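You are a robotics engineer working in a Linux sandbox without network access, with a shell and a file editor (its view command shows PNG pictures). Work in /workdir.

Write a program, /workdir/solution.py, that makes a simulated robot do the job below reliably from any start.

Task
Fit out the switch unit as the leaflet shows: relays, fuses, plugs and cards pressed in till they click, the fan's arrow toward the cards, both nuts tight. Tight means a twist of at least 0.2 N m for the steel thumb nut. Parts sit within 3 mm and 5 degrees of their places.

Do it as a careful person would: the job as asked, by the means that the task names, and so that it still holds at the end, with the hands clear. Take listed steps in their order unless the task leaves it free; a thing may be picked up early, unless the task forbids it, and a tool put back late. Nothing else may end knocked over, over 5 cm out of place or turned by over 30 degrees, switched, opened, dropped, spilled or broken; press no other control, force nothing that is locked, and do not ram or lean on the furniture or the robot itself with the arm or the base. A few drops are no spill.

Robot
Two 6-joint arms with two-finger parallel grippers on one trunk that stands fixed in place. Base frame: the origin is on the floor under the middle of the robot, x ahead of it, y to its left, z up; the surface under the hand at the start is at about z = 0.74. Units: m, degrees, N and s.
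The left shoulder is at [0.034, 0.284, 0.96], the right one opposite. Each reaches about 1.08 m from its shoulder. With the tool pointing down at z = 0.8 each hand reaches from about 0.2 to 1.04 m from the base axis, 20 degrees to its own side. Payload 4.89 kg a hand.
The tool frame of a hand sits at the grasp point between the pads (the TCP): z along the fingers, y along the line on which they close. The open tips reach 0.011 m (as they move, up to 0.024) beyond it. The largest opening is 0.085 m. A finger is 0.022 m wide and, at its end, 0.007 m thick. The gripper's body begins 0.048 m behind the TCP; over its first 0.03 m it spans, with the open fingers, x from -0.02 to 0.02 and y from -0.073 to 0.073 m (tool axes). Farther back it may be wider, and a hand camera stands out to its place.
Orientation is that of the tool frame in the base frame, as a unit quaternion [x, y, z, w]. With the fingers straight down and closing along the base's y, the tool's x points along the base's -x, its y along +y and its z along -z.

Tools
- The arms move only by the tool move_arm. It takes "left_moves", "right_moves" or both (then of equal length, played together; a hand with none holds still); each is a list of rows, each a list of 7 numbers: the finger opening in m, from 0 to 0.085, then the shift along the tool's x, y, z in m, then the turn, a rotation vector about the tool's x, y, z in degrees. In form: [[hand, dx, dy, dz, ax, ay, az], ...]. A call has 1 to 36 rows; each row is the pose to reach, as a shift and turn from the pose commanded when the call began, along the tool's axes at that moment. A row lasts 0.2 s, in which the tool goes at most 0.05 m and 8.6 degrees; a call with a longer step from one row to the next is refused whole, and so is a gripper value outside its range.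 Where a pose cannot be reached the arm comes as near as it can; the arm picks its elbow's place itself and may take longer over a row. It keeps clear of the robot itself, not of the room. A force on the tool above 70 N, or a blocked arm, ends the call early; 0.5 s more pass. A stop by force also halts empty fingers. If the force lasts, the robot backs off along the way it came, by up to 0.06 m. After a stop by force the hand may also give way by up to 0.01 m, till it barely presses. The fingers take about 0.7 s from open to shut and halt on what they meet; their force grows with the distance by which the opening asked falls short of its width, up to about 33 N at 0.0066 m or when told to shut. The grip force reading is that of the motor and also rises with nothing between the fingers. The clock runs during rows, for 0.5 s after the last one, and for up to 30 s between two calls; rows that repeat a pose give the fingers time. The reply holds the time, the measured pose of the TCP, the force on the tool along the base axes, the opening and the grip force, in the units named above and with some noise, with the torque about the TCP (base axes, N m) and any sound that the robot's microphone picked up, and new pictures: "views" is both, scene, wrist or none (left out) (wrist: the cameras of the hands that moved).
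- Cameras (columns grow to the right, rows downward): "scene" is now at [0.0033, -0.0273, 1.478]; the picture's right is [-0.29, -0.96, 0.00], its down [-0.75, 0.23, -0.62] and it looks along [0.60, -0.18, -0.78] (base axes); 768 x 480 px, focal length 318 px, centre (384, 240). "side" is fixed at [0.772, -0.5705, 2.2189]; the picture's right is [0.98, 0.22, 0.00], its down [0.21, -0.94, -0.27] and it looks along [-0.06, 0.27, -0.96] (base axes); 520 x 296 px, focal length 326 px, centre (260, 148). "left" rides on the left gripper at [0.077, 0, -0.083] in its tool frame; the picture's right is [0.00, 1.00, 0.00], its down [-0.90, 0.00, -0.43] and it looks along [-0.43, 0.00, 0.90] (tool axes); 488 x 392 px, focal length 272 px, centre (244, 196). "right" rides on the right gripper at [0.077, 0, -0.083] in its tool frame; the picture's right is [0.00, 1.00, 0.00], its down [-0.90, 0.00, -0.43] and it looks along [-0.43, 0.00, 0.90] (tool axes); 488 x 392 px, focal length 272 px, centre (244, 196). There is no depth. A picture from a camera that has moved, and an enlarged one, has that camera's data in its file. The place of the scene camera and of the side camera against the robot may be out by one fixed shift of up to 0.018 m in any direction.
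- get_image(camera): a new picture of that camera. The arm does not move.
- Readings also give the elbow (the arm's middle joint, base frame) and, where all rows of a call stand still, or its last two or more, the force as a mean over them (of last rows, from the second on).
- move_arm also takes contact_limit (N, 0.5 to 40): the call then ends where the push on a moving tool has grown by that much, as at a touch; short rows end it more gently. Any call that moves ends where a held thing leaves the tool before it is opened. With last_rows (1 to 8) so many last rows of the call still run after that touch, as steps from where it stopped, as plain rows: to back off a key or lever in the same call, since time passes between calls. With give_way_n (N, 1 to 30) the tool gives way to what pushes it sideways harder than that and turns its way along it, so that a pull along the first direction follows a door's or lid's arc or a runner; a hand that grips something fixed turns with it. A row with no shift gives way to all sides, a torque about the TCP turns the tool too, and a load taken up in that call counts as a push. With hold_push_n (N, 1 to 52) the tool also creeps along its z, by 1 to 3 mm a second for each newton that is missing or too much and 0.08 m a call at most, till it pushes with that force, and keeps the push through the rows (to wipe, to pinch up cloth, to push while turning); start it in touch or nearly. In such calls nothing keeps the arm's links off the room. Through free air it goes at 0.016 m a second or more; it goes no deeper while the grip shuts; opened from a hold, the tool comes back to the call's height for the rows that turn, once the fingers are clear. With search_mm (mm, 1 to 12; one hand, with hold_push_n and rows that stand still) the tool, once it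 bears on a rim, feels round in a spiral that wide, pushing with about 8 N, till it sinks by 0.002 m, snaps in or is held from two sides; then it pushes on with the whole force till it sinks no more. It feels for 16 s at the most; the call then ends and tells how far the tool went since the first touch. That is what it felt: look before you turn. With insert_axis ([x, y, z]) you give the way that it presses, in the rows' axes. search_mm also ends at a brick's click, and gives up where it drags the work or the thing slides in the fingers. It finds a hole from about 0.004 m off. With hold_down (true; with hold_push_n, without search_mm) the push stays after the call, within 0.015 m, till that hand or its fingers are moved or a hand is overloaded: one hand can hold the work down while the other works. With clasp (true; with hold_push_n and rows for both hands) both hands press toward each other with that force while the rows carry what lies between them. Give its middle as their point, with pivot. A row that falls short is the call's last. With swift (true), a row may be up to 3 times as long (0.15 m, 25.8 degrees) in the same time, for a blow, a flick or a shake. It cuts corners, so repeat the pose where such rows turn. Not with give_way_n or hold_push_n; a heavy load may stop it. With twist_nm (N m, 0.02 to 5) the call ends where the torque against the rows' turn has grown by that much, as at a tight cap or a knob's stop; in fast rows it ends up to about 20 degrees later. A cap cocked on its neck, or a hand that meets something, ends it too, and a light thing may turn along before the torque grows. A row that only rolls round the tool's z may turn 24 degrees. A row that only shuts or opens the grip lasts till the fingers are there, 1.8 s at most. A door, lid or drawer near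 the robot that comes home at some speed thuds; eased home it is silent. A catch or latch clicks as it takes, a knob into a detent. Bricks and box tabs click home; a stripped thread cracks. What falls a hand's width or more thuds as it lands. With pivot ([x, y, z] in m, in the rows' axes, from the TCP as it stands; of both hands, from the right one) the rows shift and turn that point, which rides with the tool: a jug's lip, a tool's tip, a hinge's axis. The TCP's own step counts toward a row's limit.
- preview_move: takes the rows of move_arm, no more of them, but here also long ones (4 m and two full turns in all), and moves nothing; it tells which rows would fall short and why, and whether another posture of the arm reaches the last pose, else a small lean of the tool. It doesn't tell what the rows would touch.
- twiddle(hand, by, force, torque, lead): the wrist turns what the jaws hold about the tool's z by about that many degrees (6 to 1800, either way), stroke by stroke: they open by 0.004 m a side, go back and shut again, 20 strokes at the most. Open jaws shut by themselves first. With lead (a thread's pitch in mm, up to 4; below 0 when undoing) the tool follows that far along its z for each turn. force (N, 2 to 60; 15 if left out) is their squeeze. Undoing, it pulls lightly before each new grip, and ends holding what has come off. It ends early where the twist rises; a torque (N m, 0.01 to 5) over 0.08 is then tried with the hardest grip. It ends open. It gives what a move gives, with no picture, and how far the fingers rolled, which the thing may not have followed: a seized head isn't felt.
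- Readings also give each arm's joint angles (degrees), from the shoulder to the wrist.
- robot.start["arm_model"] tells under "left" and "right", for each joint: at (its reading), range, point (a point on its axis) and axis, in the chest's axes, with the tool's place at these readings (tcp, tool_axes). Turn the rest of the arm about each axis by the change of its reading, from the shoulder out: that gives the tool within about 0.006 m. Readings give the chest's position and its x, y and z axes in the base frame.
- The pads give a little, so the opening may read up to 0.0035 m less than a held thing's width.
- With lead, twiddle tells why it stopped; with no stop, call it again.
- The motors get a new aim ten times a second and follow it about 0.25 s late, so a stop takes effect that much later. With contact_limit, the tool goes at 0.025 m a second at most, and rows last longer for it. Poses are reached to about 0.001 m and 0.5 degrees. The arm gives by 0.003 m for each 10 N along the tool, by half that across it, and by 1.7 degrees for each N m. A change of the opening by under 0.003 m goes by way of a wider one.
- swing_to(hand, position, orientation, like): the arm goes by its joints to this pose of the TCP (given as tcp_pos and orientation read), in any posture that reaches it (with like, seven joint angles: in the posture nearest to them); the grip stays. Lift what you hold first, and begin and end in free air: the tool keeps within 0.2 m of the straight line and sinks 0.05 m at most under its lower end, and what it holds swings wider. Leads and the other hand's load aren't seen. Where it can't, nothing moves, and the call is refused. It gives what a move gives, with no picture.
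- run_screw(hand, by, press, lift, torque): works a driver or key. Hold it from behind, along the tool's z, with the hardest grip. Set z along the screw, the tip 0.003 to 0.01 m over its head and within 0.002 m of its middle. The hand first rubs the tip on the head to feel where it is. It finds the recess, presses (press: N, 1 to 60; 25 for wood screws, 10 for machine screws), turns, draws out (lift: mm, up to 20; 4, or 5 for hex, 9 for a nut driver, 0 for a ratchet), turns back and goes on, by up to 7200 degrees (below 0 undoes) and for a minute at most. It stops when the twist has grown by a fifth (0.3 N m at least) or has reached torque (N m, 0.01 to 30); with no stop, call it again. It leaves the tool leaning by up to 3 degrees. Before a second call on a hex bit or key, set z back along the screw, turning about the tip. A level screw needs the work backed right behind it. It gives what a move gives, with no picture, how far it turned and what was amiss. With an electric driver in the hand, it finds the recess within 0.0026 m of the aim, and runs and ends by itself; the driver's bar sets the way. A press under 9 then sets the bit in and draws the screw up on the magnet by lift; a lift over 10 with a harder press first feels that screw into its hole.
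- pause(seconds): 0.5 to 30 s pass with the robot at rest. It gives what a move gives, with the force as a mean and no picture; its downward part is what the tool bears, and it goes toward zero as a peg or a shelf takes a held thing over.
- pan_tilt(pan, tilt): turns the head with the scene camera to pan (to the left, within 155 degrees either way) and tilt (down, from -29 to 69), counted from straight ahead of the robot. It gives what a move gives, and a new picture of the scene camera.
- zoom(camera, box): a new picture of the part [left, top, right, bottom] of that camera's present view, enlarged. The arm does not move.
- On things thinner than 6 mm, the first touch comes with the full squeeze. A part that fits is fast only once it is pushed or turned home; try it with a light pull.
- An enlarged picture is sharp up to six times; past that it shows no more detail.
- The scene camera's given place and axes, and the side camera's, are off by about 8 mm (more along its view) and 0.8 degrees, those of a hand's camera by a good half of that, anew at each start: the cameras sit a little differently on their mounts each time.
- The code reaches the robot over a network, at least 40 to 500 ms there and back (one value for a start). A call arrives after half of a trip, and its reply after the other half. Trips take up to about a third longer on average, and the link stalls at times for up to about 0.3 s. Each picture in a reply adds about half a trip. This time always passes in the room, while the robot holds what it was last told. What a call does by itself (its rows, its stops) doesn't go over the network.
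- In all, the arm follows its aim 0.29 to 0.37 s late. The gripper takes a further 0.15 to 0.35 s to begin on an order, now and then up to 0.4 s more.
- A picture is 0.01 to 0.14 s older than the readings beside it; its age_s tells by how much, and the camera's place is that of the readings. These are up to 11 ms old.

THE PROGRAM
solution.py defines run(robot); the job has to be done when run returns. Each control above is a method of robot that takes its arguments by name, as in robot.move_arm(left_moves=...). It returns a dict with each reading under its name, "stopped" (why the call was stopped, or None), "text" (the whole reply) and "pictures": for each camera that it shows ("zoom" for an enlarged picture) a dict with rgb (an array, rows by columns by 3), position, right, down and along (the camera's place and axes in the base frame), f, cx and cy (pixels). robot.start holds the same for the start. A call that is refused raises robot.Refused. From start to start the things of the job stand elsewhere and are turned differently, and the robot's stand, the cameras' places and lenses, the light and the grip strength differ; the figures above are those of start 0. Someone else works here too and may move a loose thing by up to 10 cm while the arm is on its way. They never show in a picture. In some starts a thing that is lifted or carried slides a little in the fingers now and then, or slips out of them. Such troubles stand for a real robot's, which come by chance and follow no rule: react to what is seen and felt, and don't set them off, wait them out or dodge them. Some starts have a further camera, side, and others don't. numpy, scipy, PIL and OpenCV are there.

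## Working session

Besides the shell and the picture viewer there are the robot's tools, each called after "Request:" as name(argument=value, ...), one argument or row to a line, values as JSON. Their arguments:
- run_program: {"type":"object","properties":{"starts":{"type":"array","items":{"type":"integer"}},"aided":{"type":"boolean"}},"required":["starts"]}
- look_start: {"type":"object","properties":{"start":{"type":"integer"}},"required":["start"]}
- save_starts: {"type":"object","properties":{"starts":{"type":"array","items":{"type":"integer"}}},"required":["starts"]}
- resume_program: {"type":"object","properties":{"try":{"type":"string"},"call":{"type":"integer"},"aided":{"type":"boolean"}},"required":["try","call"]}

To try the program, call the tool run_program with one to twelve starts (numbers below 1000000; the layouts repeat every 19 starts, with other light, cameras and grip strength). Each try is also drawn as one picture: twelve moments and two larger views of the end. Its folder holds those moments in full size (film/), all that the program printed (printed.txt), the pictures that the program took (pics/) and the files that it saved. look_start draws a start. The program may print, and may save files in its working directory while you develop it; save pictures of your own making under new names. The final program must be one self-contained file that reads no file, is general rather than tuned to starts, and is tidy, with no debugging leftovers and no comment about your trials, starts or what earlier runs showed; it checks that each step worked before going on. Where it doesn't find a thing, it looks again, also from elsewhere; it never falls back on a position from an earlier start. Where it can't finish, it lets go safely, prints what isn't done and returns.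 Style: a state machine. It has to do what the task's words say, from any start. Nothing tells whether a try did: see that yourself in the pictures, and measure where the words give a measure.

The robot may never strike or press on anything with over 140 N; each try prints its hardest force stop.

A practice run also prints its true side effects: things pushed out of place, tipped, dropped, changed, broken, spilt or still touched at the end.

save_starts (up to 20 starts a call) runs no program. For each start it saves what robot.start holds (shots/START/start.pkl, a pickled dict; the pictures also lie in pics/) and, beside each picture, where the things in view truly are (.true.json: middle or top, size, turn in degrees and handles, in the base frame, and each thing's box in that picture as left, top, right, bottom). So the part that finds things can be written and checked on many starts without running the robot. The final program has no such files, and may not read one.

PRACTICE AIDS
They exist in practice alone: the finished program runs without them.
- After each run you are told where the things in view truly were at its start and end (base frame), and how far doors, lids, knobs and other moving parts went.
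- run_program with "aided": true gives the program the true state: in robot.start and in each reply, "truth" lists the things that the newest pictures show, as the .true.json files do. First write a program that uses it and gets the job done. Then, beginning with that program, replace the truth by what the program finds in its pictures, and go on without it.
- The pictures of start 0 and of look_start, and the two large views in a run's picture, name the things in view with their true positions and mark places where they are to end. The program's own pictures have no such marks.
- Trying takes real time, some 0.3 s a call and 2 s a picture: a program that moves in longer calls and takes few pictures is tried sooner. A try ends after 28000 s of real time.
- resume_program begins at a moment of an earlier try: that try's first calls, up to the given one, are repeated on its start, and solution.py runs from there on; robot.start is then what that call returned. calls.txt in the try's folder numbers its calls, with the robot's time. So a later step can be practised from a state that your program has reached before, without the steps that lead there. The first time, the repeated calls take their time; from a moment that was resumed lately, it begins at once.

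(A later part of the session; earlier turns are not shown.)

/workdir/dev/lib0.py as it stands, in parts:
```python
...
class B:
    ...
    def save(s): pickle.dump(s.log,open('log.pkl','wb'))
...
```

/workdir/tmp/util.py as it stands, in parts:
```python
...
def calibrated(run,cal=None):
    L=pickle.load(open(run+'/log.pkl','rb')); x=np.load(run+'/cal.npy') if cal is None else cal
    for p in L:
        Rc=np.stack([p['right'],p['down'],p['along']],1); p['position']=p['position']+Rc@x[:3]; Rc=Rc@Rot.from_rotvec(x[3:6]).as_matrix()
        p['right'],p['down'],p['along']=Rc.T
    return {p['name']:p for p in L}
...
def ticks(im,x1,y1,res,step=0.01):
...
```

View /workdir/tmp/a.png

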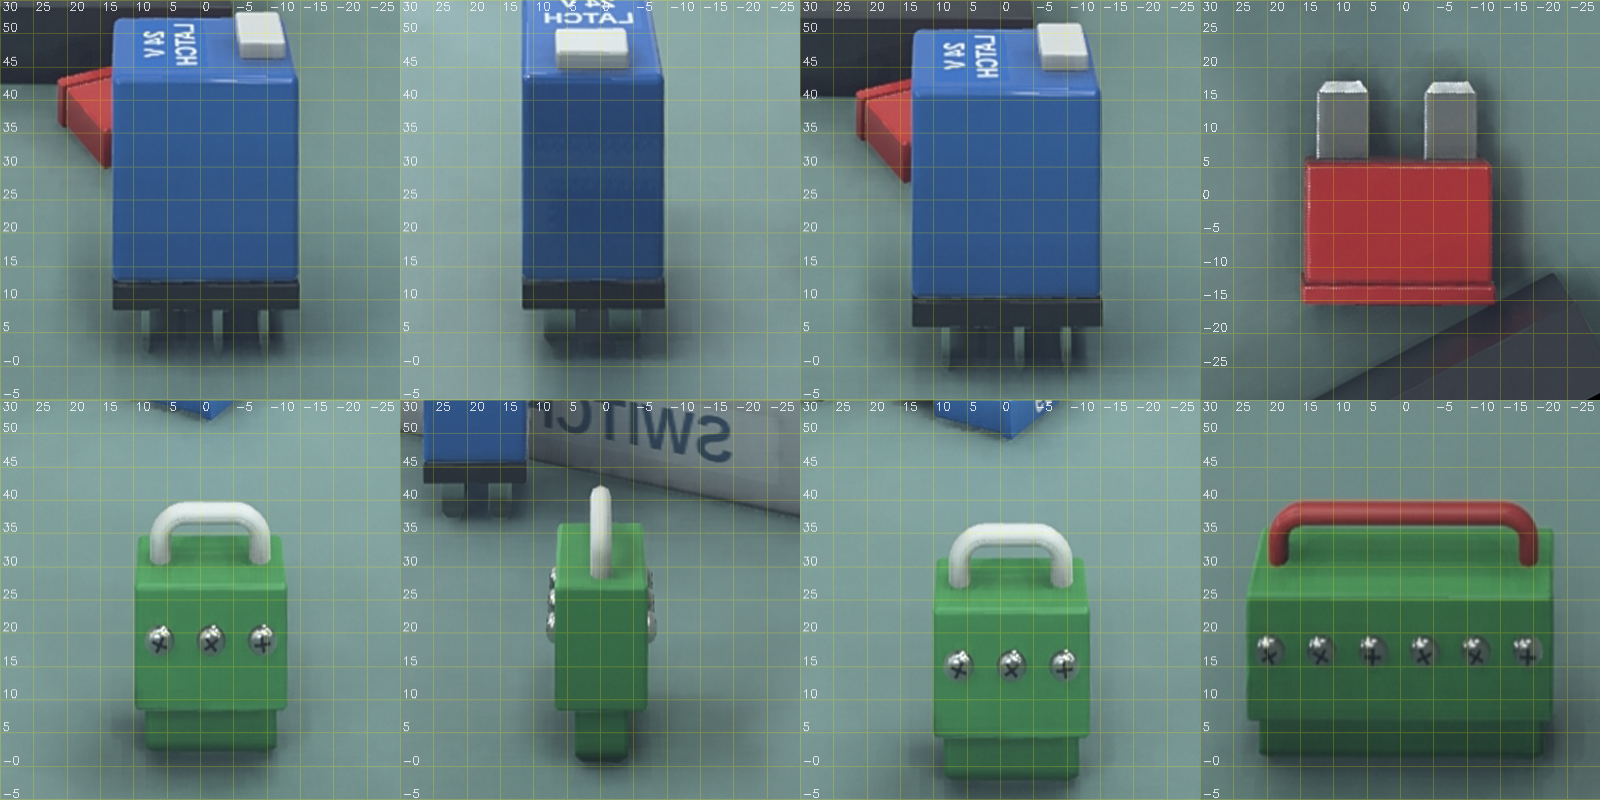

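```bash
cd /workdir; mkdir -p src; cat > src/a_geometry.py <<'EOF'
import itertools

import cv2
import numpy as np
from scipy.spatial.transform import Rotation

MM = 0.001
X, Y, Z = np.eye(3)


# ---------------------------------------------------------------- poses (4 x 4)

def pose(position=(0, 0, 0), rotation=None):
    T = np.eye(4)
    T[:3, 3] = position
    if rotation is not None:
        T[:3, :3] = rotation
    return T


def shift(x=0.0, y=0.0, z=0.0):
    return pose((x, y, z))


def turn(axis, degrees):
    return pose(rotation=Rotation.from_rotvec(np.asarray(axis) * np.radians(degrees)).as_matrix())


def nudge(six):
    """Pose of a shift (m) and a rotation vector (rad)."""
    return pose(six[:3], cv2.Rodrigues(np.asarray(six[3:6], float))[0])


def inverse(T):
    return pose(-T[:3, :3].T @ T[:3, 3], T[:3, :3].T)


def apply(T, points):
    return np.asarray(points) @ T[:3, :3].T + T[:3, 3]


def rotation_vector(T):
    """In degrees."""
    return np.degrees(Rotation.from_matrix(T[:3, :3]).as_rotvec())


def gap_between(A, B):
    """Distance (m) and angle (degrees) between two poses."""
    return np.linalg.norm(A[:3, 3] - B[:3, 3]), np.linalg.norm(rotation_vector(inverse(A) @ B))


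def blend(A, B, share):
    step = rotation_vector(inverse(A) @ B) * share
    return pose(A[:3, 3] + share * (B[:3, 3] - A[:3, 3]),
                A[:3, :3] @ Rotation.from_rotvec(np.radians(step)).as_matrix())


def unit_vector(v):
    return v / np.maximum(np.linalg.norm(v, axis=-1, keepdims=True), 1e-12)


def heading(v):
    return np.degrees(np.arctan2(v[1], v[0]))


def wrap(degrees):
    return (degrees + 180) % 360 - 180


# ---------------------------------------------------------------- shapes made of boxes

CORNERS = np.array(list(itertools.product((0, 1), repeat=3)))


class Shape:
    """Coloured boxes, each (colour, x range, y range, z range) in mm; a number r means (-r, r)."""

    def __init__(self, boxes, spacing=1.5):
        self.colours = np.array([b[0] for b in boxes] + ["none"])
        spans = np.array([[sorted(s) if np.ndim(s) else (-s, s) for s in b[1:]] for b in boxes], float) * MM
        self.lo, self.hi = spans[..., 0], spans[..., 1]
        self.corners = self.lo[:, None] + CORNERS * (self.hi - self.lo)[:, None]
        self.low, self.high = self.lo.min(0), self.hi.max(0)
        self.middle = (self.low + self.high) / 2
        self.radius = np.linalg.norm(self.high - self.low) / 2
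        self.spacing = spacing * MM
        self._edges = None

    def edges(self):
        """Points along all box edges, with their directions."""
        if self._edges is None:
            points, tangents = [], []
            for lo, hi, corners in zip(self.lo, self.hi, self.corners):
                for axis in range(3):
                    length = hi[axis] - lo[axis]
                    count = min(int(length / self.spacing + 1e-6), 30)
                    steps = (np.arange(count) + 0.5) / max(count, 1) * length
                    for corner in corners[CORNERS[:, axis] == 0]:
                        points.append(corner + steps[:, None] * np.eye(3)[axis])
                        tangents.append(np.tile(np.eye(3)[axis], (count, 1)))
            self._edges = np.vstack(points), np.vstack(tangents)
        return self._edges

    def cast(self, origin, rays, grow=0.0):
        """Per ray: the multiple of it at which a box is met, that box (-1: none) and the face's axis."""
        scale = (1 / np.where(np.abs(rays) < 1e-9, 1e-9, rays)).astype(np.float32).T[:, :, None]
        a = (self.lo - grow - origin).astype(np.float32).T[:, None] * scale
        b = (self.hi + grow - origin).astype(np.float32).T[:, None] * scale
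        entry = np.minimum(a, b)
        near, far = entry.max(0), np.maximum(a, b).min(0)
        near[(near > far) | (near < 0)] = np.inf
        box, index = near.argmin(1), np.arange(len(rays))
        depth = near[index, box]
        return depth, np.where(np.isfinite(depth), box, -1), entry[:, index, box].argmax(0)

    def distance(self, points):
        """Distance of each point from the nearest box; below zero inside."""
        p = points.astype(np.float32).T[:, :, None]
        out = np.maximum(self.lo.T[:, None].astype(np.float32) - p, p - self.hi.T[:, None].astype(np.float32))
        return (np.sqrt((np.maximum(out, 0) ** 2).sum(0)) + np.minimum(out.max(0), 0)).min(1)


def around(middle, half):
    return middle - half, middle + half

EOF
cat > src/c_vision.py <<'EOF'

# ---------------------------------------------------------------- pictures

HUES = {"red": (358, 11), "orange": (23, 10), "yellow": (50, 12), "green": (122, 19), "board": (148, 18),
        "blue": (214, 17), "purple": (268, 22)}


def ramp(value, start, end):
    return np.clip((value - start) / (end - start), 0, 1)


def likeness(hsv, colour):
    """How much each pixel (hue in degrees, saturation and value in 0..1) looks like the colour."""
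    hue, saturation, value = hsv[..., 0], hsv[..., 1], hsv[..., 2]
    if colour in HUES:
        middle, half = HUES[colour]
        floor = 0.22 if colour == "purple" else 0.33
        return (ramp(np.abs(wrap(hue - middle)), half + 4, half - 3) * ramp(saturation, floor, floor + 0.12)
                * ramp(value * saturation, 0.05, 0.11))
    if colour == "black":
        return ramp(value, 0.48, 0.34) * ramp(value * saturation, 0.13, 0.08)
    if colour == "white":
        return ramp(value, 0.36, 0.52) * ramp(saturation, 0.22, 0.13)
    return np.full(hue.shape, 0.5, np.float32)


class View:
    """A picture, and its camera's pose corrected by `error` (true pose in the frame of the stated one)."""

    def __init__(self, picture, error=np.eye(4)):
        self.rgb = np.asarray(picture["rgb"])
        axes = np.stack([picture["right"], picture["down"], picture["along"]], 1)
        self.stated = pose(picture["position"], Rotation.from_matrix(axes).as_matrix())
        self.pose = self.stated @ error
        self.f, self.centre = picture["f"], np.array([picture["cx"], picture["cy"]]) - 0.5
        self.size = np.array(self.rgb.shape[1::-1])
        self.smooth = cv2.GaussianBlur(self.rgb.astype(np.float32) / 255, (0, 0), 0.7)
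        self.hidden_by = []
        self._masks = {}

    def mask(self, colour):
        if colour not in self._masks:
            self._masks[colour] = likeness(cv2.cvtColor(self.smooth, cv2.COLOR_RGB2HSV), colour)
        return self._masks[colour]

    def pixels(self, local):
        return self.centre + self.f * local[..., :2] / np.maximum(local[..., 2:], 1e-3)

    def project(self, points):
        return self.pixels(apply(inverse(self.pose), points))

    def rays(self, pixels):
        flat = (np.asarray(pixels) - self.centre) / self.f
        return np.concatenate([flat, np.ones_like(flat[..., :1])], -1) @ self.pose[:3, :3].T

    def on_level(self, pixels, height):
        rays = self.rays(pixels)
        return self.pose[:3, 3] + rays * (height - self.pose[2, 3]) / rays[..., 2:]

    def inside(self, pixels, margin=0):
        return np.all((pixels >= margin) & (pixels <= self.size - 1 - margin), -1)

    def unhidden(self, points, things=()):
        """Which points have a free line of sight past the things, each (shape, pose)."""
        free = np.ones(len(points), bool)
        for shape, T in [*self.hidden_by, *things]:
            eye = apply(inverse(T), self.pose[:3, 3])
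            free &= shape.cast(eye, apply(inverse(T), points) - eye, 0.3 * MM)[0] > 0.99
        return free


def sample(image, pixels):
    pixels = pixels.astype(np.float32)
    return cv2.remap(image, pixels[..., 0], pixels[..., 1], cv2.INTER_LINEAR, borderMode=cv2.BORDER_REPLICATE)


class Edges:
    """The edges of a shape that a view should show, and the best matches within `reach` (m) of each."""

    def __init__(self, view, shape, T, reach, things=()):
        self.view = view
        points, tangents = shape.edges()
        world = apply(T, points)
        pixels = view.project(world)
        along = view.project(apply(T, points + tangents * MM)) - pixels
        depth = apply(inverse(view.pose), world)[:, 2]
        keep = view.inside(pixels, 3) & (depth > 0.02) & (np.linalg.norm(along, axis=1) * depth / view.f > 0.25 * MM)
        eye = apply(inverse(T), view.pose[:3, 3])
        keep[keep] = shape.cast(eye, points[keep] - eye, -0.15 * MM)[0] > 0.997
        keep[keep] = view.unhidden(world[keep], things)
        index = np.flatnonzero(keep)
        along = unit_vector(along[index])
        normals = along[:, ::-1] * (1, -1)
        hits = [shape.cast(eye, view.rays(pixels[index] + normals * side) @ T[:3, :3]) for side in (-1.5, 1.5)]
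        before, after = (shape.colours[box] for _, box, _ in hits)
        with np.errstate(invalid="ignore"):
            crease = (hits[0][2] != hits[1][2]) | (np.abs(hits[0][0] - hits[1][0]) > 0.004)
        keep = ((before != after) | crease) & ~(np.isin(before, ("none", "dull")) & np.isin(after, ("none", "dull")))
        self.index = index[keep]
        self.points, self.normals = points[self.index], normals[keep]
        self.pixel_size = depth[self.index] / view.f
        self.start = pixels[self.index]
        self.outline = (before != after)[keep]
        if len(self.index):
            self._match(along[keep], before[keep], after[keep], reach)

    def _match(self, along, before, after, reach):
        span = int(np.clip(reach / np.median(self.pixel_size), 3, 60)) + 3
        offsets = np.arange(-span, span + 1.0)
        line = self.start[:, None] + offsets[:, None] * self.normals[:, None]
        profile = sum(sample(self.view.smooth, line + along[:, None] * k) for k in (-1.5, 0, 1.5)) / 3
        root = np.sqrt(profile + 0.01)
        slope = np.linalg.norm(root[:, 2:] - root[:, :-2], axis=2)
        left, middle, right = slope[:, 1:-3], slope[:, 2:-2], slope[:, 3:-1]
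        score = np.where((middle > left) & (middle >= right), middle / (middle + 0.06), 0)
        score *= self.view.inside(line[:, 3:-3], 1)
        hsv = cv2.cvtColor(profile, cv2.COLOR_RGB2HSV)
        for colour in set(before) | set(after):
            if colour in HUES or colour in ("black", "white"):
                like = likeness(hsv, colour)
                for mine, other, here, there in ((before, after, like[:, 1:-5], like[:, 5:-1]),
                                                 (after, before, like[:, 5:-1], like[:, 1:-5])):
                    rows = mine == colour
                    score[rows] *= 0.1 + 0.9 * here[rows]
                    rows &= other != colour
                    score[rows] *= 1 - 0.6 * there[rows]
        best = np.argsort(-score, axis=1)[:, :4]
        peak = offsets[3:-3] + 0.5 * (left - right) / np.minimum(left - 2 * middle + right, -1e-6)
        self.offsets = np.take_along_axis(peak, best, 1)
        self.scores = np.take_along_axis(score, best, 1) * np.where(self.outline, 1, 0.6)[:, None]

    def moved(self, to_camera):
        """How far (pixels) each edge point lies from where it was sought, along its normal."""
        return ((self.view.pixels(apply(to_camera, self.points)) - self.start) * self.normals).sum(1)

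    def pull(self, moved, spread):
        """Per edge point: the way to its match (pixels) and how much that counts (0..1)."""
        miss = self.offsets - moved[:, None]
        width = np.maximum(spread / self.pixel_size, 0.7)[:, None]
        weight = self.scores * np.exp(-0.5 * (miss / width) ** 2) + 1e-12
        total = weight.sum(1)
        return (weight * miss).sum(1) / total, total / (total + 0.12)


def fit(shape, views, place, slack, reaches, things=()):
    """Fit numbers x, starting from zero and known to within `slack`, so the shape's edges meet the views'.

    place(x) gives the shape's pose and the camera's pose for each view. Returns x, the share of
    outline that was matched, and how well each number is now known.
    """
    slack = np.asarray(slack, float)
    x, quality, information = np.zeros(len(slack)), 0.0, np.eye(len(slack))

    def relative(values):
        T, cameras = place(values)
        return [inverse(camera) @ T for camera in cameras]

    for reach in reaches:
        found = [Edges(view, shape, view.pose @ C, reach, things) for view, C in zip(views, relative(x))]
        used = [i for i, edges in enumerate(found) if len(edges.index)]
        if not used:
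            break
        for spread in reach * np.array([0.6, 0.45, 0.3, 0.2, 0.15]):
            now, varied = relative(x), [relative(x + step) for step in np.diag(slack * 0.01)]
            information, push, matched = np.eye(len(x)), -x / slack, []
            for i in used:
                edges = found[i]
                moved = edges.moved(now[i])
                miss, weight = edges.pull(moved, spread)
                matched.append(weight[edges.outline])
                slopes = np.stack([edges.moved(other[i]) - moved for other in varied], 1) / 0.01
                weight = weight / (0.3 + (max(spread, 0.3 * MM) / edges.pixel_size) ** 2) * min(1, 60 / len(weight))
                information += slopes.T @ (slopes * weight[:, None])
                push += slopes.T @ (weight * miss)
            x = x + np.linalg.solve(information, push) * slack
            matched = np.concatenate(matched)
            quality = matched.sum() / (len(matched) + 10)
    return x, quality, np.sqrt(np.diag(np.linalg.inv(information))) * slack


def fit_pose(shape, views, T, slack, reaches, things=(), frame=None):
    """Refine a pose by shifts and turns about the shape's middle, along the axes of `frame` (default: base)."""
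    pivot = pose(apply(T, shape.middle), None if frame is None else frame[:3, :3])
    rest = inverse(pivot) @ T
    slack = np.concatenate([np.multiply(slack[:3], MM), np.radians(slack[3:])])
    x, quality, _ = fit(shape, views, lambda v: (pivot @ nudge(v) @ rest, [view.pose for view in views]),
                        slack, reaches, things)
    return pivot @ nudge(x) @ rest, quality

EOF
cat > tmp/shapefit.py <<'EOF'
import sys,pickle
exec(open('/workdir/src/a_geometry.py').read()); exec(open('/workdir/src/c_vision.py').read())
def load(run):
    L=pickle.load(open(f'/workdir/runs/{run}/log.pkl','rb')); return {p['name']:p for p in L}
def draw(view,shape,T,things=()):
    im=view.rgb[:,:,::-1].copy(); e=Edges(view,shape,T,0.001,things)
    if len(e.index):
        m,w=e.pull(np.zeros(len(e.index)),0.0003)
        for p,ww in zip(e.start,w): cv2.circle(im,tuple(np.round(p*16).astype(int)),12,(0,255,0) if ww>0.5 else (255,0,255),-1,cv2.LINE_AA,4)
    return im
def sheet(ims,cols,out='/workdir/tmp/a.png',sc=1):
    H=max(i.shape[0] for i in ims); W=max(i.shape[1] for i in ims)
    ims=[np.pad(i,((0,H-i.shape[0]),(0,W-i.shape[1]),(0,0))) for i in ims]
    while len(ims)%cols: ims.append(ims[0]*0)
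    cv2.imwrite(out,cv2.resize(np.vstack([np.hstack(ims[i:i+cols]) for i in range(0,len(ims),cols)]),None,fx=sc,fy=sc,interpolation=cv2.INTER_AREA))
def shapefit(build,par,views,T,pslack,reaches,calib=False,spacing=1.5,perview=0.0,fixed=()):
    """build(par)->boxes; fits par (mm), pose, optional camera error and per view shifts"""
    keys=[k for k in par if k not in fixed]; par=dict(par); n=len(keys); E=np.eye(4); sh=np.zeros((len(views),3))
    for reach in reaches:
        S=Shape(build(par),spacing)
        # edge point -> (box, fractions)
        pts=S.edges()[0]; box=[]
        for b,(lo,hi) in enumerate(zip(S.lo,S.hi)):
            box+= [b]*(4*sum(min(int(l/S.spacing+1e-6),30) for l in hi-lo))
        box=np.array(box); fr=(pts-S.lo[box])/(S.hi-S.lo)[box]
        dP=[]
        for k in keys:
            S2=Shape(build({**par,k:par[k]+0.01}),spacing); dP.append((S2.lo[box]+fr*(S2.hi-S2.lo)[box]-pts)/0.01)
        dP=np.array(dP).reshape(n,len(pts),3)
        cams=[shift(*s)@v.pose@E for v,s in zip(views,sh)]
        F=[Edges(v,S,v.pose@inverse(c)@T,reach) for v,c in zip(views,cams)]
        groups=sorted({v.group for v in views}); ng=len(groups)
        slack=np.r_[np.full(n,1.0),np.multiply(pslack[:3],MM),np.radians(pslack[3:]),np.r_[[5*MM]*3,[0.01]*3]*(1 if calib else 1e-4),np.full(3*ng,perview*MM+1e-8)]
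        x=np.zeros(len(slack))
        def mv(e,i,x):
            g=groups.index(views[i].group)
            C=inverse(shift(*x[n+12+3*g:n+15+3*g])@cams[i]@nudge(x[n+6:n+12]))@T@nudge(x[n:n+6])
            P=e.points+np.tensordot(x[:n],dP[:,e.index],1)
            return ((e.view.pixels(apply(C,P))-e.start)*e.normals).sum(1)
        for spread in reach*np.array([0.6,0.4,0.25,0.15]):
            H=np.eye(len(x)); g=-x/slack; q=[]
            for gi,gr in enumerate(groups):
                i0=[v.group for v in views].index(gr); g[n+12+3*gi:n+15+3*gi]-=sh[i0]/slack[-1]
            for i,e in enumerate(F):
                if not len(e.index): continue
                m=mv(e,i,x); miss,w=e.pull(m,spread); q.append(w[e.outline])
                gi=groups.index(views[i].group); J=np.zeros((len(m),len(x)))
                for j in [*range(n+12),*range(n+12+3*gi,n+15+3*gi)]:
                    d=np.zeros(len(x)); d[j]=slack[j]*0.01; J[:,j]=(mv(e,i,x+d)-m)/0.01
                w=w/(0.3+(max(spread,0.2*MM)/e.pixel_size)**2)*0.3
                H+=J.T@(J*w[:,None]); g+=J.T@(w*miss)
            x=x+np.linalg.solve(H,g)*slack
        for j,k in enumerate(keys): par[k]+=x[j]
        T=T@nudge(x[n:n+6]); E=E@nudge(x[n+6:n+12])
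        for i,v in enumerate(views): gi=groups.index(v.group); sh[i]+=x[n+12+3*gi:n+15+3*gi]
    sd=np.sqrt(np.diag(np.linalg.inv(H)))*slack
    print('q',np.concatenate(q).mean().round(2),'T',T[:3,3].round(4),rotation_vector(T).round(2),'E',(E[:3,3]*1000).round(2),rotation_vector(E).round(3))
    print(' '.join(f'{k}={par[k]:.2f}'+('?' if sd[j]>0.3 else '') for j,k in enumerate(keys)))
    if perview: print({v.group:(s*1000).round(2).tolist() for v,s in zip(views,sh)})
    for v,s in zip(views,sh): v.pose=shift(*s)@v.pose@E
    return par,T,E,Shape(build(par),spacing)
def mkviews(P,pred,E):
    out=[]
    for n,p in P.items():
        if pred(n): v=View(p,E); v.group=n.split('_')[0]; v.name=n; out.append(v)
    return out
EOF
cat > tmp/f1.py <<'EOF'
exec(open('/workdir/tmp/shapefit.py').read())
P=load('004_start4'); E=nudge(np.load('runs/004_start4/cal.npy'))
V=mkviews(P,lambda n:'3.5' in n,E)
def build(p):
    g=type('P',(),p); b=[('grey',g.tw,g.td,(-30,g.tz)),('board',175,90,(-2,0))]
    for i in range(4):
        b+=[('black',around(g.kx+g.kp*i,g.kw),around(g.ky,g.kd),(0,g.kh)),('black',around(g.fx+g.fp*i,g.fw),around(g.fy,g.fd),(0,g.fh)),('black',around(g.cx+g.cp*i,g.cw),around(g.cy,g.cd),(0,g.ch))]
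    for i,L in enumerate((g.l0,g.l1,g.l2)):
        x=g.xx+g.xp*i
        b+=[('green',(x+s*g.xw,x+s*(g.xw-g.xt)),around(g.xy,L),(0,g.xh)) for s in(-1,1)]+[('green',around(x,g.xw-g.xt),(g.xy+s*L,g.xy+s*(L-g.xt)),(0,g.xh)) for s in(-1,1)]
    for s in(-1,1):
        b+=[('white',around(g.gx,g.gw),(g.gy+s*g.gi,g.gy+s*g.go),(0,g.gh))]
        b+=[('white',(g.b0,g.b5),(g.by+s*g.bm,g.by+s*g.bo),(0,g.bh))]+[('white',xx,(g.by+s*g.bi,g.by+s*g.bm),(0,g.bh)) for xx in((g.b0,g.b1),(g.b2,g.b3),(g.b4,g.b5))]
    return b
par=dict(tw=178.5,td=93.5,tz=-1.6,kx=-155,kp=38,kw=12,ky=-58,kd=15,kh=13,fx=-4,fp=25,fw=6,fy=-58,fd=17,fh=18,cx=-124,cp=34,cw=5,cy=43,cd=21,ch=10,
 xx=103,xp=29,xw=6.5,xt=2,xy=-58,xh=14,l0=24,l1=12.5,l2=16,gx=-73,gw=65,gy=43,gi=35,go=43,gh=65,b0=75.5,b1=82,b2=109,b3=140,b4=148.5,b5=157.5,by=43,bi=27,bm=31,bo=35.5,bh=34)
T=shift(0.7535,0,0.770)@turn(Z,-90)
par,T,E2,S=shapefit(build,par,V,T,[3,3,3,.01,.01,1],[0.003,0.002,0.002,0.001,0.001],calib=True,spacing=2,perview=0.3)
Et=E@E2; print((Et[:3,3]*1000).round(2),rotation_vector(Et).round(3)); np.save('tmp/E4left.npy',Et)
D={v.name:v for v in V}
sheet([draw(D[n],S,T) for n in 'u9_3.5_2 u10_3.5_2 u3_3.5_4 u4_3.5_4 u11_3.5_1 u12_3.5_3'.split()],3)
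pickle.dump((par,T,{v.name:v.pose for v in V}),open('tmp/unitfit.pkl','wb'))
EOF
time python3 tmp/f1.py
```

```text
q 0.47 T [ 7.536e-01 -2.000e-04  7.703e-01] [ 2.000e-02 -0.000e+00 -8.998e+01] E [ 0.1  -0.08 -0.1 ] [-0.002 -0.028 -0.042]
tw=179.85 td=94.85 tz=-2.39 kx=-155.10 kp=38.04 kw=11.96 ky=-58.17 kd=15.44 kh=13.60 fx=-3.90 fp=25.03 fw=6.45 fy=-58.13 fd=16.94 fh=15.62 cx=-124.09 cp=34.05 cw=4.93 cy=41.51 cd=19.49 ch=10.81 xx=103.27 xp=29.03 xw=6.74 xt=2.38 xy=-58.13 xh=12.31 l0=24.09 l1=12.62 l2=16.41 gx=-72.97 gw=65.03 gy=43.08 gi=34.25 go=43.08 gh=66.76 b0=75.26 b1=82.29 b2=108.37 b3=140.68 b4=149.85 b5=157.38 by=43.08 bi=26.08 bm=30.82 bo=36.04 bh=33.45
{'u0': [-0.06, 0.19, 0.18], 'u1': [0.06, -0.03, -0.14], 'u2': [0.08, -0.13, -0.12], 'u3': [-0.1, -0.15, 0.1], 'u4': [0.21, 0.11, 0.01], 'u5': [-0.1, 0.02, 0.29], 'u6': [0.24, -0.23, 0.12], 'u7': [-0.02, -0.07, 0.06], 'u8': [-0.2, -0.08, 0.14], 'u9': [-0.14, 0.37, -0.21], 'u10': [0.06, -0.09, -0.14], 'u11': [0.19, -0.01, -0.14], 'u12': [-0.21, 0.12, -0.15]}
[-4.41 -2.48 -7.91] [ 0.036  0.393 -0.128]
real	0m22.484s
user	0m42.291s
sys	0m0.188s
```

View /workdir/tmp/a.png

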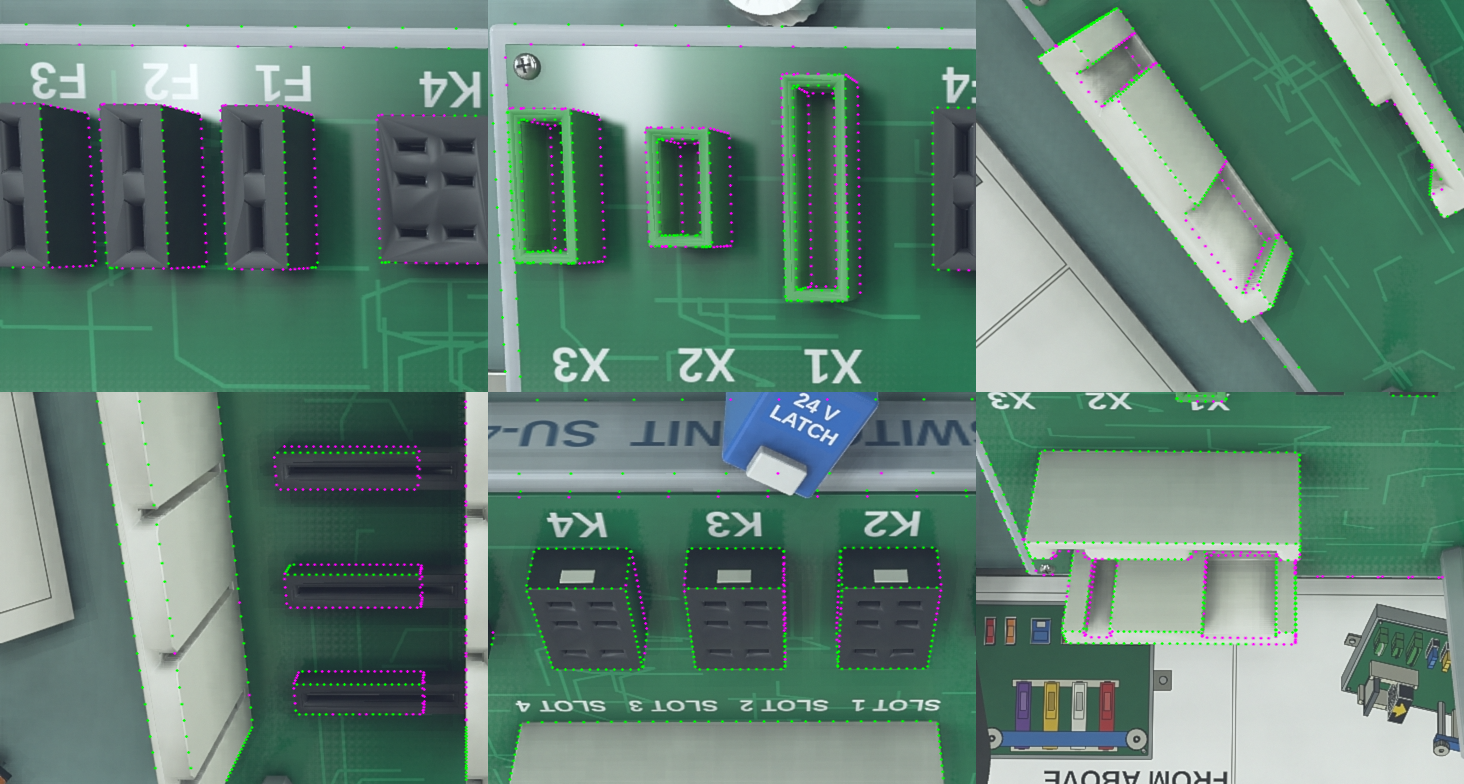

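```bash
cd /workdir; cat > tmp/col.py <<'EOF'
exec(open('/workdir/tmp/shapefit.py').read())
import json,collections
S=collections.defaultdict(list); ims=[]
for s in range(19):
    st=pickle.load(open(f'shots/{s}/start.pkl','rb'))
    for cam in('left','right'):
        v=View(st['pictures'][cam]); hsv=cv2.cvtColor(v.smooth,cv2.COLOR_RGB2HSV)
        ims.append(cv2.resize(v.rgb[:,:,::-1],None,fx=0.45,fy=0.45,interpolation=cv2.INTER_AREA))
        m=(abs(hsv[...,0]-155)<45)&(hsv[...,1]<0.35)&(hsv[...,1]>0.06); S['table'].append(np.median(hsv[m],0))
        m=(abs(hsv[...,0]-148)<25)&(hsv[...,1]>0.35)&(hsv[...,2]>0.2)
        if m.sum()>500: S['board'].append(np.median(hsv[m],0))
        for t in json.load(open(f'shots/{s}/pics/000_{cam}.true.json'))['things']:
            if 'box' not in t: continue
            l,tp,r,b=t['box']; h=hsv[max(tp,0):b,max(l,0):r].reshape(-1,3)
            if len(h)<100: continue
            n=t['name'].split(); key=n[0]+n[-1] if n[-1]!='plug' else 'plug'
            c={'plug':'green'}.get(key,n[0])
            if c in HUES:
                m=(abs(wrap(h[:,0]-HUES[c][0]))<(25 if c in('green','blue') else 15))&(h[:,1]>0.3)&(h[:,2]>0.15)
                if m.sum()>40: hh=h[m].copy(); hh[:,0]=wrap(hh[:,0]-HUES[c][0])+HUES[c][0]; S[key].append(np.median(hh,0))
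for k,v in S.items(): print(k,len(v),' '.join(str(np.percentile(np.array(v)[:,i],[0,10,50,90,100]).round(2 if i else 0)) for i in range(3)))
sheet(ims,8)
EOF
python3 tmp/col.py
```

```text
table 38 [129. 142. 163. 178. 185.] [0.1  0.11 0.15 0.18 0.27] [0.32 0.43 0.5  0.58 0.63]
board 38 [135. 143. 151. 155. 156.] [0.39 0.4  0.43 0.47 0.48] [0.28 0.32 0.36 0.4  0.42]
orangerelay 50 [16. 18. 21. 23. 24.] [0.4  0.48 0.52 0.57 0.62] [0.37 0.44 0.58 0.71 0.89]
bluerelay 51 [214. 215. 217. 219. 221.] [0.41 0.44 0.5  0.54 0.58] [0.3  0.37 0.47 0.61 0.69]
orangefuse 23 [19. 23. 25. 27. 30.] [0.44 0.51 0.58 0.64 0.67] [0.56 0.6  0.68 0.83 0.96]
redfuse 24 [354. 355. 358. 361. 362.] [0.34 0.53 0.6  0.64 0.69] [0.46 0.51 0.58 0.66 0.73]
yellowfuse 26 [44. 46. 48. 51. 53.] [0.46 0.51 0.58 0.64 0.68] [0.48 0.53 0.68 0.82 0.83]
bluefuse 27 [211. 213. 214. 217. 218.] [0.35 0.46 0.54 0.59 0.6 ] [0.41 0.47 0.56 0.74 0.81]
plug 74 [107. 120. 131. 139. 144.] [0.32 0.34 0.37 0.4  0.44] [0.31 0.34 0.4  0.5  0.58]
bluebar 19 [211. 212. 213. 215. 215.] [0.53 0.55 0.57 0.59 0.6 ] [0.42 0.45 0.58 0.69 0.85]
redcard 17 [353. 356. 358. 360. 360.] [0.45 0.48 0.51 0.54 0.55] [0.38 0.48 0.53 0.61 0.65]
yellowcard 1 [48. 48. 48. 48. 48.] [0.56 0.56 0.56 0.56 0.56] [0.73 0.73 0.73 0.73 0.73]
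```

View /workdir/tmp/a.png

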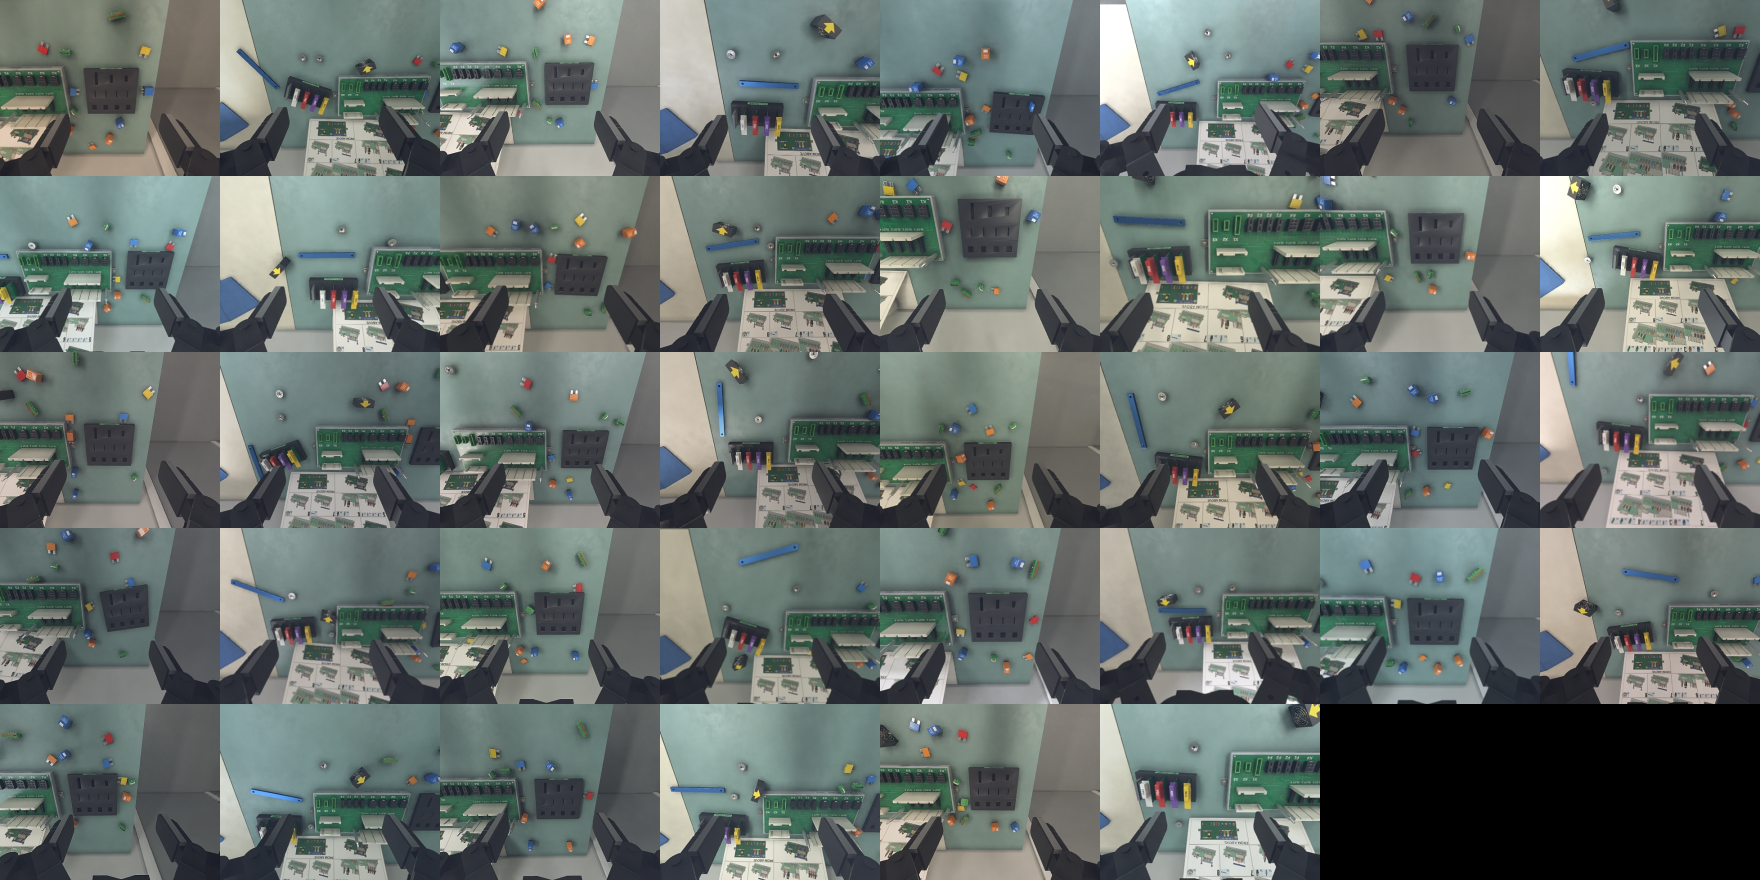

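```bash
cd /workdir; python3 - <<'EOF'
s=open('src/c_vision.py').read()
s=s.replace('''HUES = {"red": (358, 11), "orange": (23, 10), "yellow": (50, 12), "green": (122, 19), "board": (148, 18),
        "blue": (214, 17), "purple": (268, 22)}''','''HUES = {"red": (357, 11), "orange": (23, 11), "yellow": (49, 12), "green": (120, 21), "board": (150, 19),
        "blue": (215, 17), "purple": (268, 24)}
TABLE_COLOUR = np.array([0.432, 0.51, 0.485])''')
s=s.replace('floor = 0.22 if colour == "purple" else 0.33','floor = {"purple": 0.2, "green": 0.22, "board": 0.24}.get(colour, 0.26)')
s=s.replace('ramp(value * saturation, 0.05, 0.11))','ramp(value * saturation, 0.04, 0.09))')
s=s.replace('return ramp(value, 0.48, 0.34) * ramp(value * saturation, 0.13, 0.08)','return ramp(value, 0.6, 0.42) * ramp(value * saturation, 0.13, 0.08) * ramp(np.abs(hue - 155), 15, 40).clip(\n            ramp(value * saturation, 0.05, 0.02), 1)')
s=s.replace('error=np.eye(4)):','error=np.eye(4), gains=1.0):')
s=s.replace('self.rgb.astype(np.float32) / 255, (0, 0), 0.7)','(self.rgb / 255 * gains).astype(np.float32), (0, 0), 0.7)')
s=s.replace('score[rows] *= 1 - 0.6 * there[rows]','score[rows] *= 1 - (0.6 if colour in HUES else 0.3) * there[rows]')
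open('src/c_vision.py','w').write(s)
EOF
cat > tmp/f2.py <<'EOF'
exec(open('/workdir/tmp/shapefit.py').read())
src=open('tmp/f1.py').read(); exec(src[src.index('def build'):src.index('par=dict')]); ubuild=build
par,T,_=pickle.load(open('tmp/unitfit.pkl','rb')); par.update(cy=37,cd=24)
P=load('006_start4'); EL=np.load('tmp/E4left.npy')
V=mkviews(P,lambda n:n.startswith('ru'),np.eye(4))
_,_,ER,S=shapefit(ubuild,par,V,T,[.01,.01,.01,.01,.01,.01],[0.012,0.008,0.005,0.003,0.002,0.001,0.001],calib=True,spacing=2,perview=0.2,fixed=list(par))
np.save('tmp/E4right.npy',ER)
ims=[]
def go(name,build,par,pred,E,T,ps=[2,2,.01,.01,.01,2],show=(),reaches=[0.003,0.002,0.0015,0.001,0.001],**k):
    print('==',name)
    V=mkviews(P,pred,E); p,T,_,S=shapefit(lambda p:build(type('P',(),p)),par,V,T,ps,reaches,perview=0.2,**k)
    for v in V:
        if v.name in show: ims.append(draw(v,S,T))
    return p,T
def at(x,y,yaw,z=0.74): return shift(x,y,z)@turn(Z,yaw)
go('relay',lambda g:[('blue',g.w,g.d,(g.z1,g.z2)),('black',g.w2,g.d2,(g.z0,g.z1)),('white',g.tw,(g.t0,g.t1),(g.z2,g.z3))],dict(w=10.8,d=14,w2=10.8,d2=14,z0=9,z1=13,z2=44,z3=47,tw=5.5,t0=-12.5,t1=-5.5),lambda n:n.startswith('rel') and n.endswith('4_0'),EL,at(0.588,0.416,179),show=['rel3_4_0'])
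fb=lambda c:lambda g:[(c,g.t,g.w,(g.z0,g.z1)),(c,g.t2,g.w2,(g.z1,33.3))]+[('metal',g.bt,around(s*g.by,g.bw),(g.zb,g.z0)) for s in(-1,1)]
fp=dict(t=4,w=14,t2=4.5,w2=14.5,z0=12,z1=30.3,bt=0.6,by=8,bw=3.8,zb=0)
go('fuse',fb('red'),fp,lambda n:n.startswith('rel') and n.endswith('4_1') and n[3] in '0234',EL,at(0.643,0.409,152,0.7442)@turn(Y,-88)@shift(z=-0.0165),ps=[2,2,1,2,2,2],show=['rel2_4_1'])
pb=lambda g:[('green',g.w,g.d,(g.z0,g.z1)),('green',g.w2,g.d2,(0,g.z0))]
for nm,d,pred,T0,sh in(('short',11.5,lambda n:n.startswith('sp') and n.endswith('5_0'),at(0.572,0.16,-119),'sp3_4.5_0'),('long',23,lambda n:n.startswith('lp') and n.endswith('5_0'),at(0.896,0.341,-32),''),('med',15.2,lambda n:n.startswith('lp') and n.endswith('5_1'),at(0.893,0.409,30),'')):
    go(nm,pb,dict(w=7,d=d,z0=8,z1=26.5,w2=4,d2=d-1.5),pred,EL,T0,show=[sh])
go('holder',lambda g:[('black',g.w,g.d,(0,g.h))],dict(w=90,d=85,h=17),lambda n:n.startswith('hold'),EL,at(0.745,0.335,-90),ps=[10,10,.01,.01,.01,3],reaches=[0.02,0.01,0.005,0.003,0.002,0.001],show=['hold0_1.5_0','hold1_1.5_0'],spacing=3)
go('fan',lambda g:[('black',g.w,g.d,(0,g.h))],dict(w=12.5,d=30,h=60),lambda n:n.startswith('fan') and '2.7' in n,ER,at(0.728,-0.496,-135),show=['fan3_2.7_0'])
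go('bar',lambda g:[('blue',g.w,g.d,(0,g.h))],dict(w=99,d=9,h=10),lambda n:n.startswith('bar') and '_3_' in n,ER,at(0.692,-0.336,-89),show=[])
def rb(g):
    b=[('black',(g.r0,g.r1),g.rd,(0,g.rh))]
    for i,c in enumerate(('yellow','purple','red','white')):
        x=g.cx+g.cp*i
        b+=[('board',around(x,g.pt),g.pd,(g.rh,g.z0)),(c,around(x,g.w),40,(g.z0,g.z1)),(c,around(x,g.hw),(g.h0,g.h1),(g.z1,g.z2))]
    return b+[('grey',around(g.fx,g.fw),g.fd,(g.rh,g.fh))]
go('rack',rb,dict(r0=-95,r1=95,rd=50,rh=22,cx=-74,cp=37,pt=0.8,pd=38,z0=77,z1=79,w=9,hw=6,h0=-37,h1=5,z2=95,fx=73,fw=4,fd=30,fh=64),lambda n:n.startswith('rack') and '2.5' in n,ER,at(0.832,-0.312,-90),reaches=[0.008,0.005,0.003,0.002,0.0015,0.001],show=['rack1_2.5_1','rack2_2.5_1','rack3_2.5_0'],fixed=['cx'],spacing=2)
sheet(ims,3)
EOF
time python3 tmp/f2.py | grep -v "^{"
```

```text
q 0.6 T [ 7.536e-01 -1.000e-04  7.703e-01] [-0.000e+00 -1.000e-02 -8.991e+01] E [-0.59 -1.76 -2.31] [-0.437  0.019 -0.381]

== relay
q 0.73 T [0.5867 0.4166 0.74  ] [ -0.    -0.   178.75] E [-0. -0.  0.] [-0. -0. -0.]
w=10.59 d=13.78 w2=10.63 d2=13.95 z0=9.00 z1=13.17 z2=43.51 z3=46.66 tw=5.47 t0=-12.41 t1=-5.55
== fuse
q 0.68 T [0.6269 0.4174 0.7438] [110.31 -27.91 112.87] E [-0. -0. -0.] [ 0. -0. -0.]
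t=3.40 w=13.95 t2=4.30 w2=14.28 z0=12.78 z1=30.56 bt=0.00 by=8.21 bw=4.09 zb=0.49
== short
q 0.55 T [0.5707 0.1605 0.74  ] [   0.     -0.   -119.43] E [-0. -0. -0.] [ 0. -0. -0.]
w=6.93 d=11.34 z0=9.04 z1=27.22 w2=3.88 d2=9.92
== long
q 0.56 T [0.8949 0.3419 0.74  ] [ -0.    -0.   -31.67] E [ 0. -0. -0.] [0. 0. 0.]
w=6.89 d=22.72 z0=9.03 z1=27.28 w2=3.13 d2=20.56
== med
q 0.54 T [0.8915 0.4099 0.74  ] [-0.    0.   30.46] E [ 0. -0. -0.] [0. 0. 0.]
w=6.81 d=15.05 z0=9.12 z1=27.41 w2=2.88 d2=13.09?
== holder
q 0.81 T [0.7536 0.3349 0.74  ] [ -0.    -0.   -89.99] E [ 0. -0.  0.] [ 0.  0. -0.]
w=90.16 d=88.21 h=16.26
== fan
q 0.79 T [ 0.7278 -0.4959  0.74  ] [   0.      0.   -135.01] E [-0.  0.  0.] [-0. -0. -0.]
w=12.43 d=29.84 h=58.53
== bar
q 0.8 T [ 0.6919 -0.3359  0.74  ] [  0.     0.   -89.08] E [0. 0. 0.] [-0.  0.  0.]
w=99.34 d=8.90 h=9.10
== rack
q 0.63 T [ 0.8324 -0.311   0.74  ] [ 5.000e-02  5.000e-02 -8.989e+01] E [0. 0. 0.] [-0.  0. -0.]
r0=-92.64 r1=91.74 rd=46.10 rh=24.91 cp=37.19 pt=0.90 pd=38.18 z0=73.59 z1=76.48 w=9.13 hw=5.76 h0=-37.93 h1=3.78 z2=93.55 fx=73.80 fw=4.03 fd=30.10 fh=63.14
real	0m6.370s
user	0m10.124s
sys	0m0.128s
```

View /workdir/tmp/a.png

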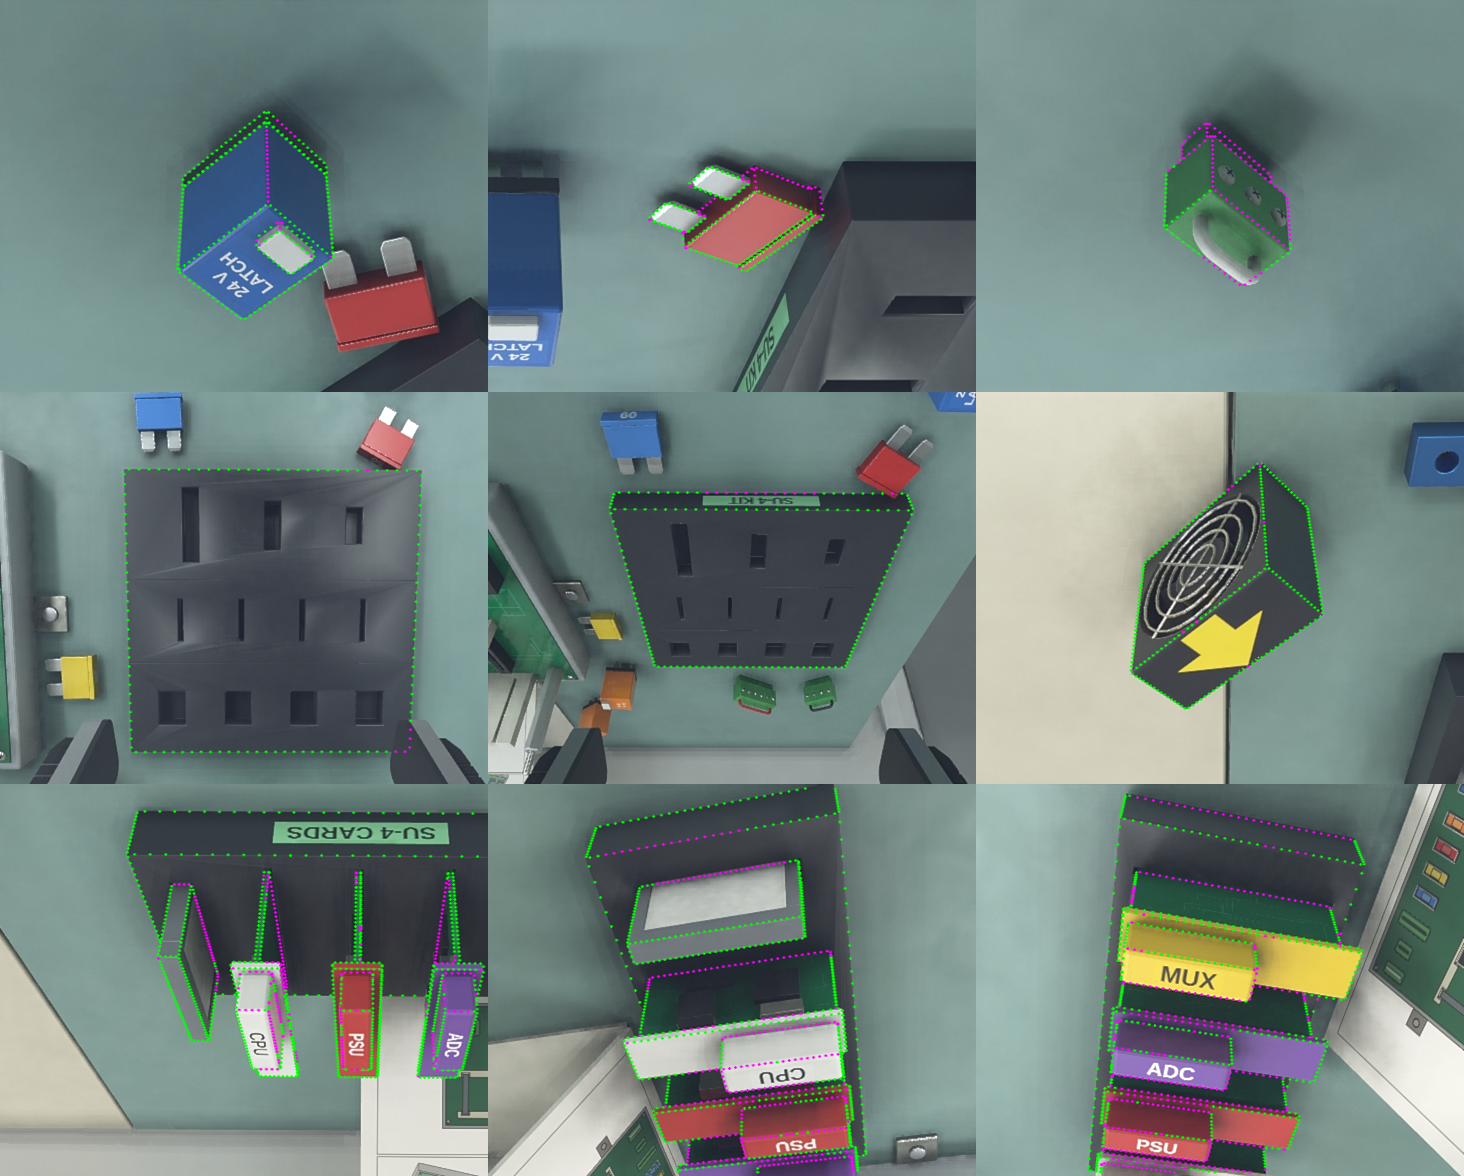

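```bash
cd /workdir; cat > tmp/f3.py <<'EOF'
exec(open('/workdir/tmp/shapefit.py').read())
sys.path.insert(0,'/workdir/tmp'); from util import ticks
def orth(v,T,u0,u1,v0,v1,res,step):
    # picture up = T's x, picture left = T's y
    xs=np.arange(u1,u0,-res); ys=np.arange(v1,v0,-res)
    G=np.stack(np.broadcast_arrays(xs[:,None],ys[None,:],0.),-1)
    return ticks(sample(np.clip(v.rgb[:,:,::-1]*1.0*getattr(v,'gain',1),0,255).astype(np.uint8),v.project(apply(T,G))),u1,v1,res,step)
def frame(o,up,left): return pose(o,np.stack([up,left,np.cross(up,left)],1))
if __name__=='__main__':
    P=load('006_start4'); EL=np.load('tmp/E4left.npy'); ER=np.load('tmp/E4right.npy'); ims=[]
    for n in('gripA_1.5_0','gripB','gripC0.04','gripC0.0'):
        v=View(P[n],EL); v.gain=1.6; ims.append(orth(v,frame([0.4987,-0.0995,0.949],Z,X),-0.03,0.19,-0.11,0.11,0.0005,0.01))
    print(P['own0.0']['tcp'][0])
    sheet(ims,4)
EOF
python3 tmp/f3.py
```

```text
[ 0.5007 -0.1016  0.9491]
```

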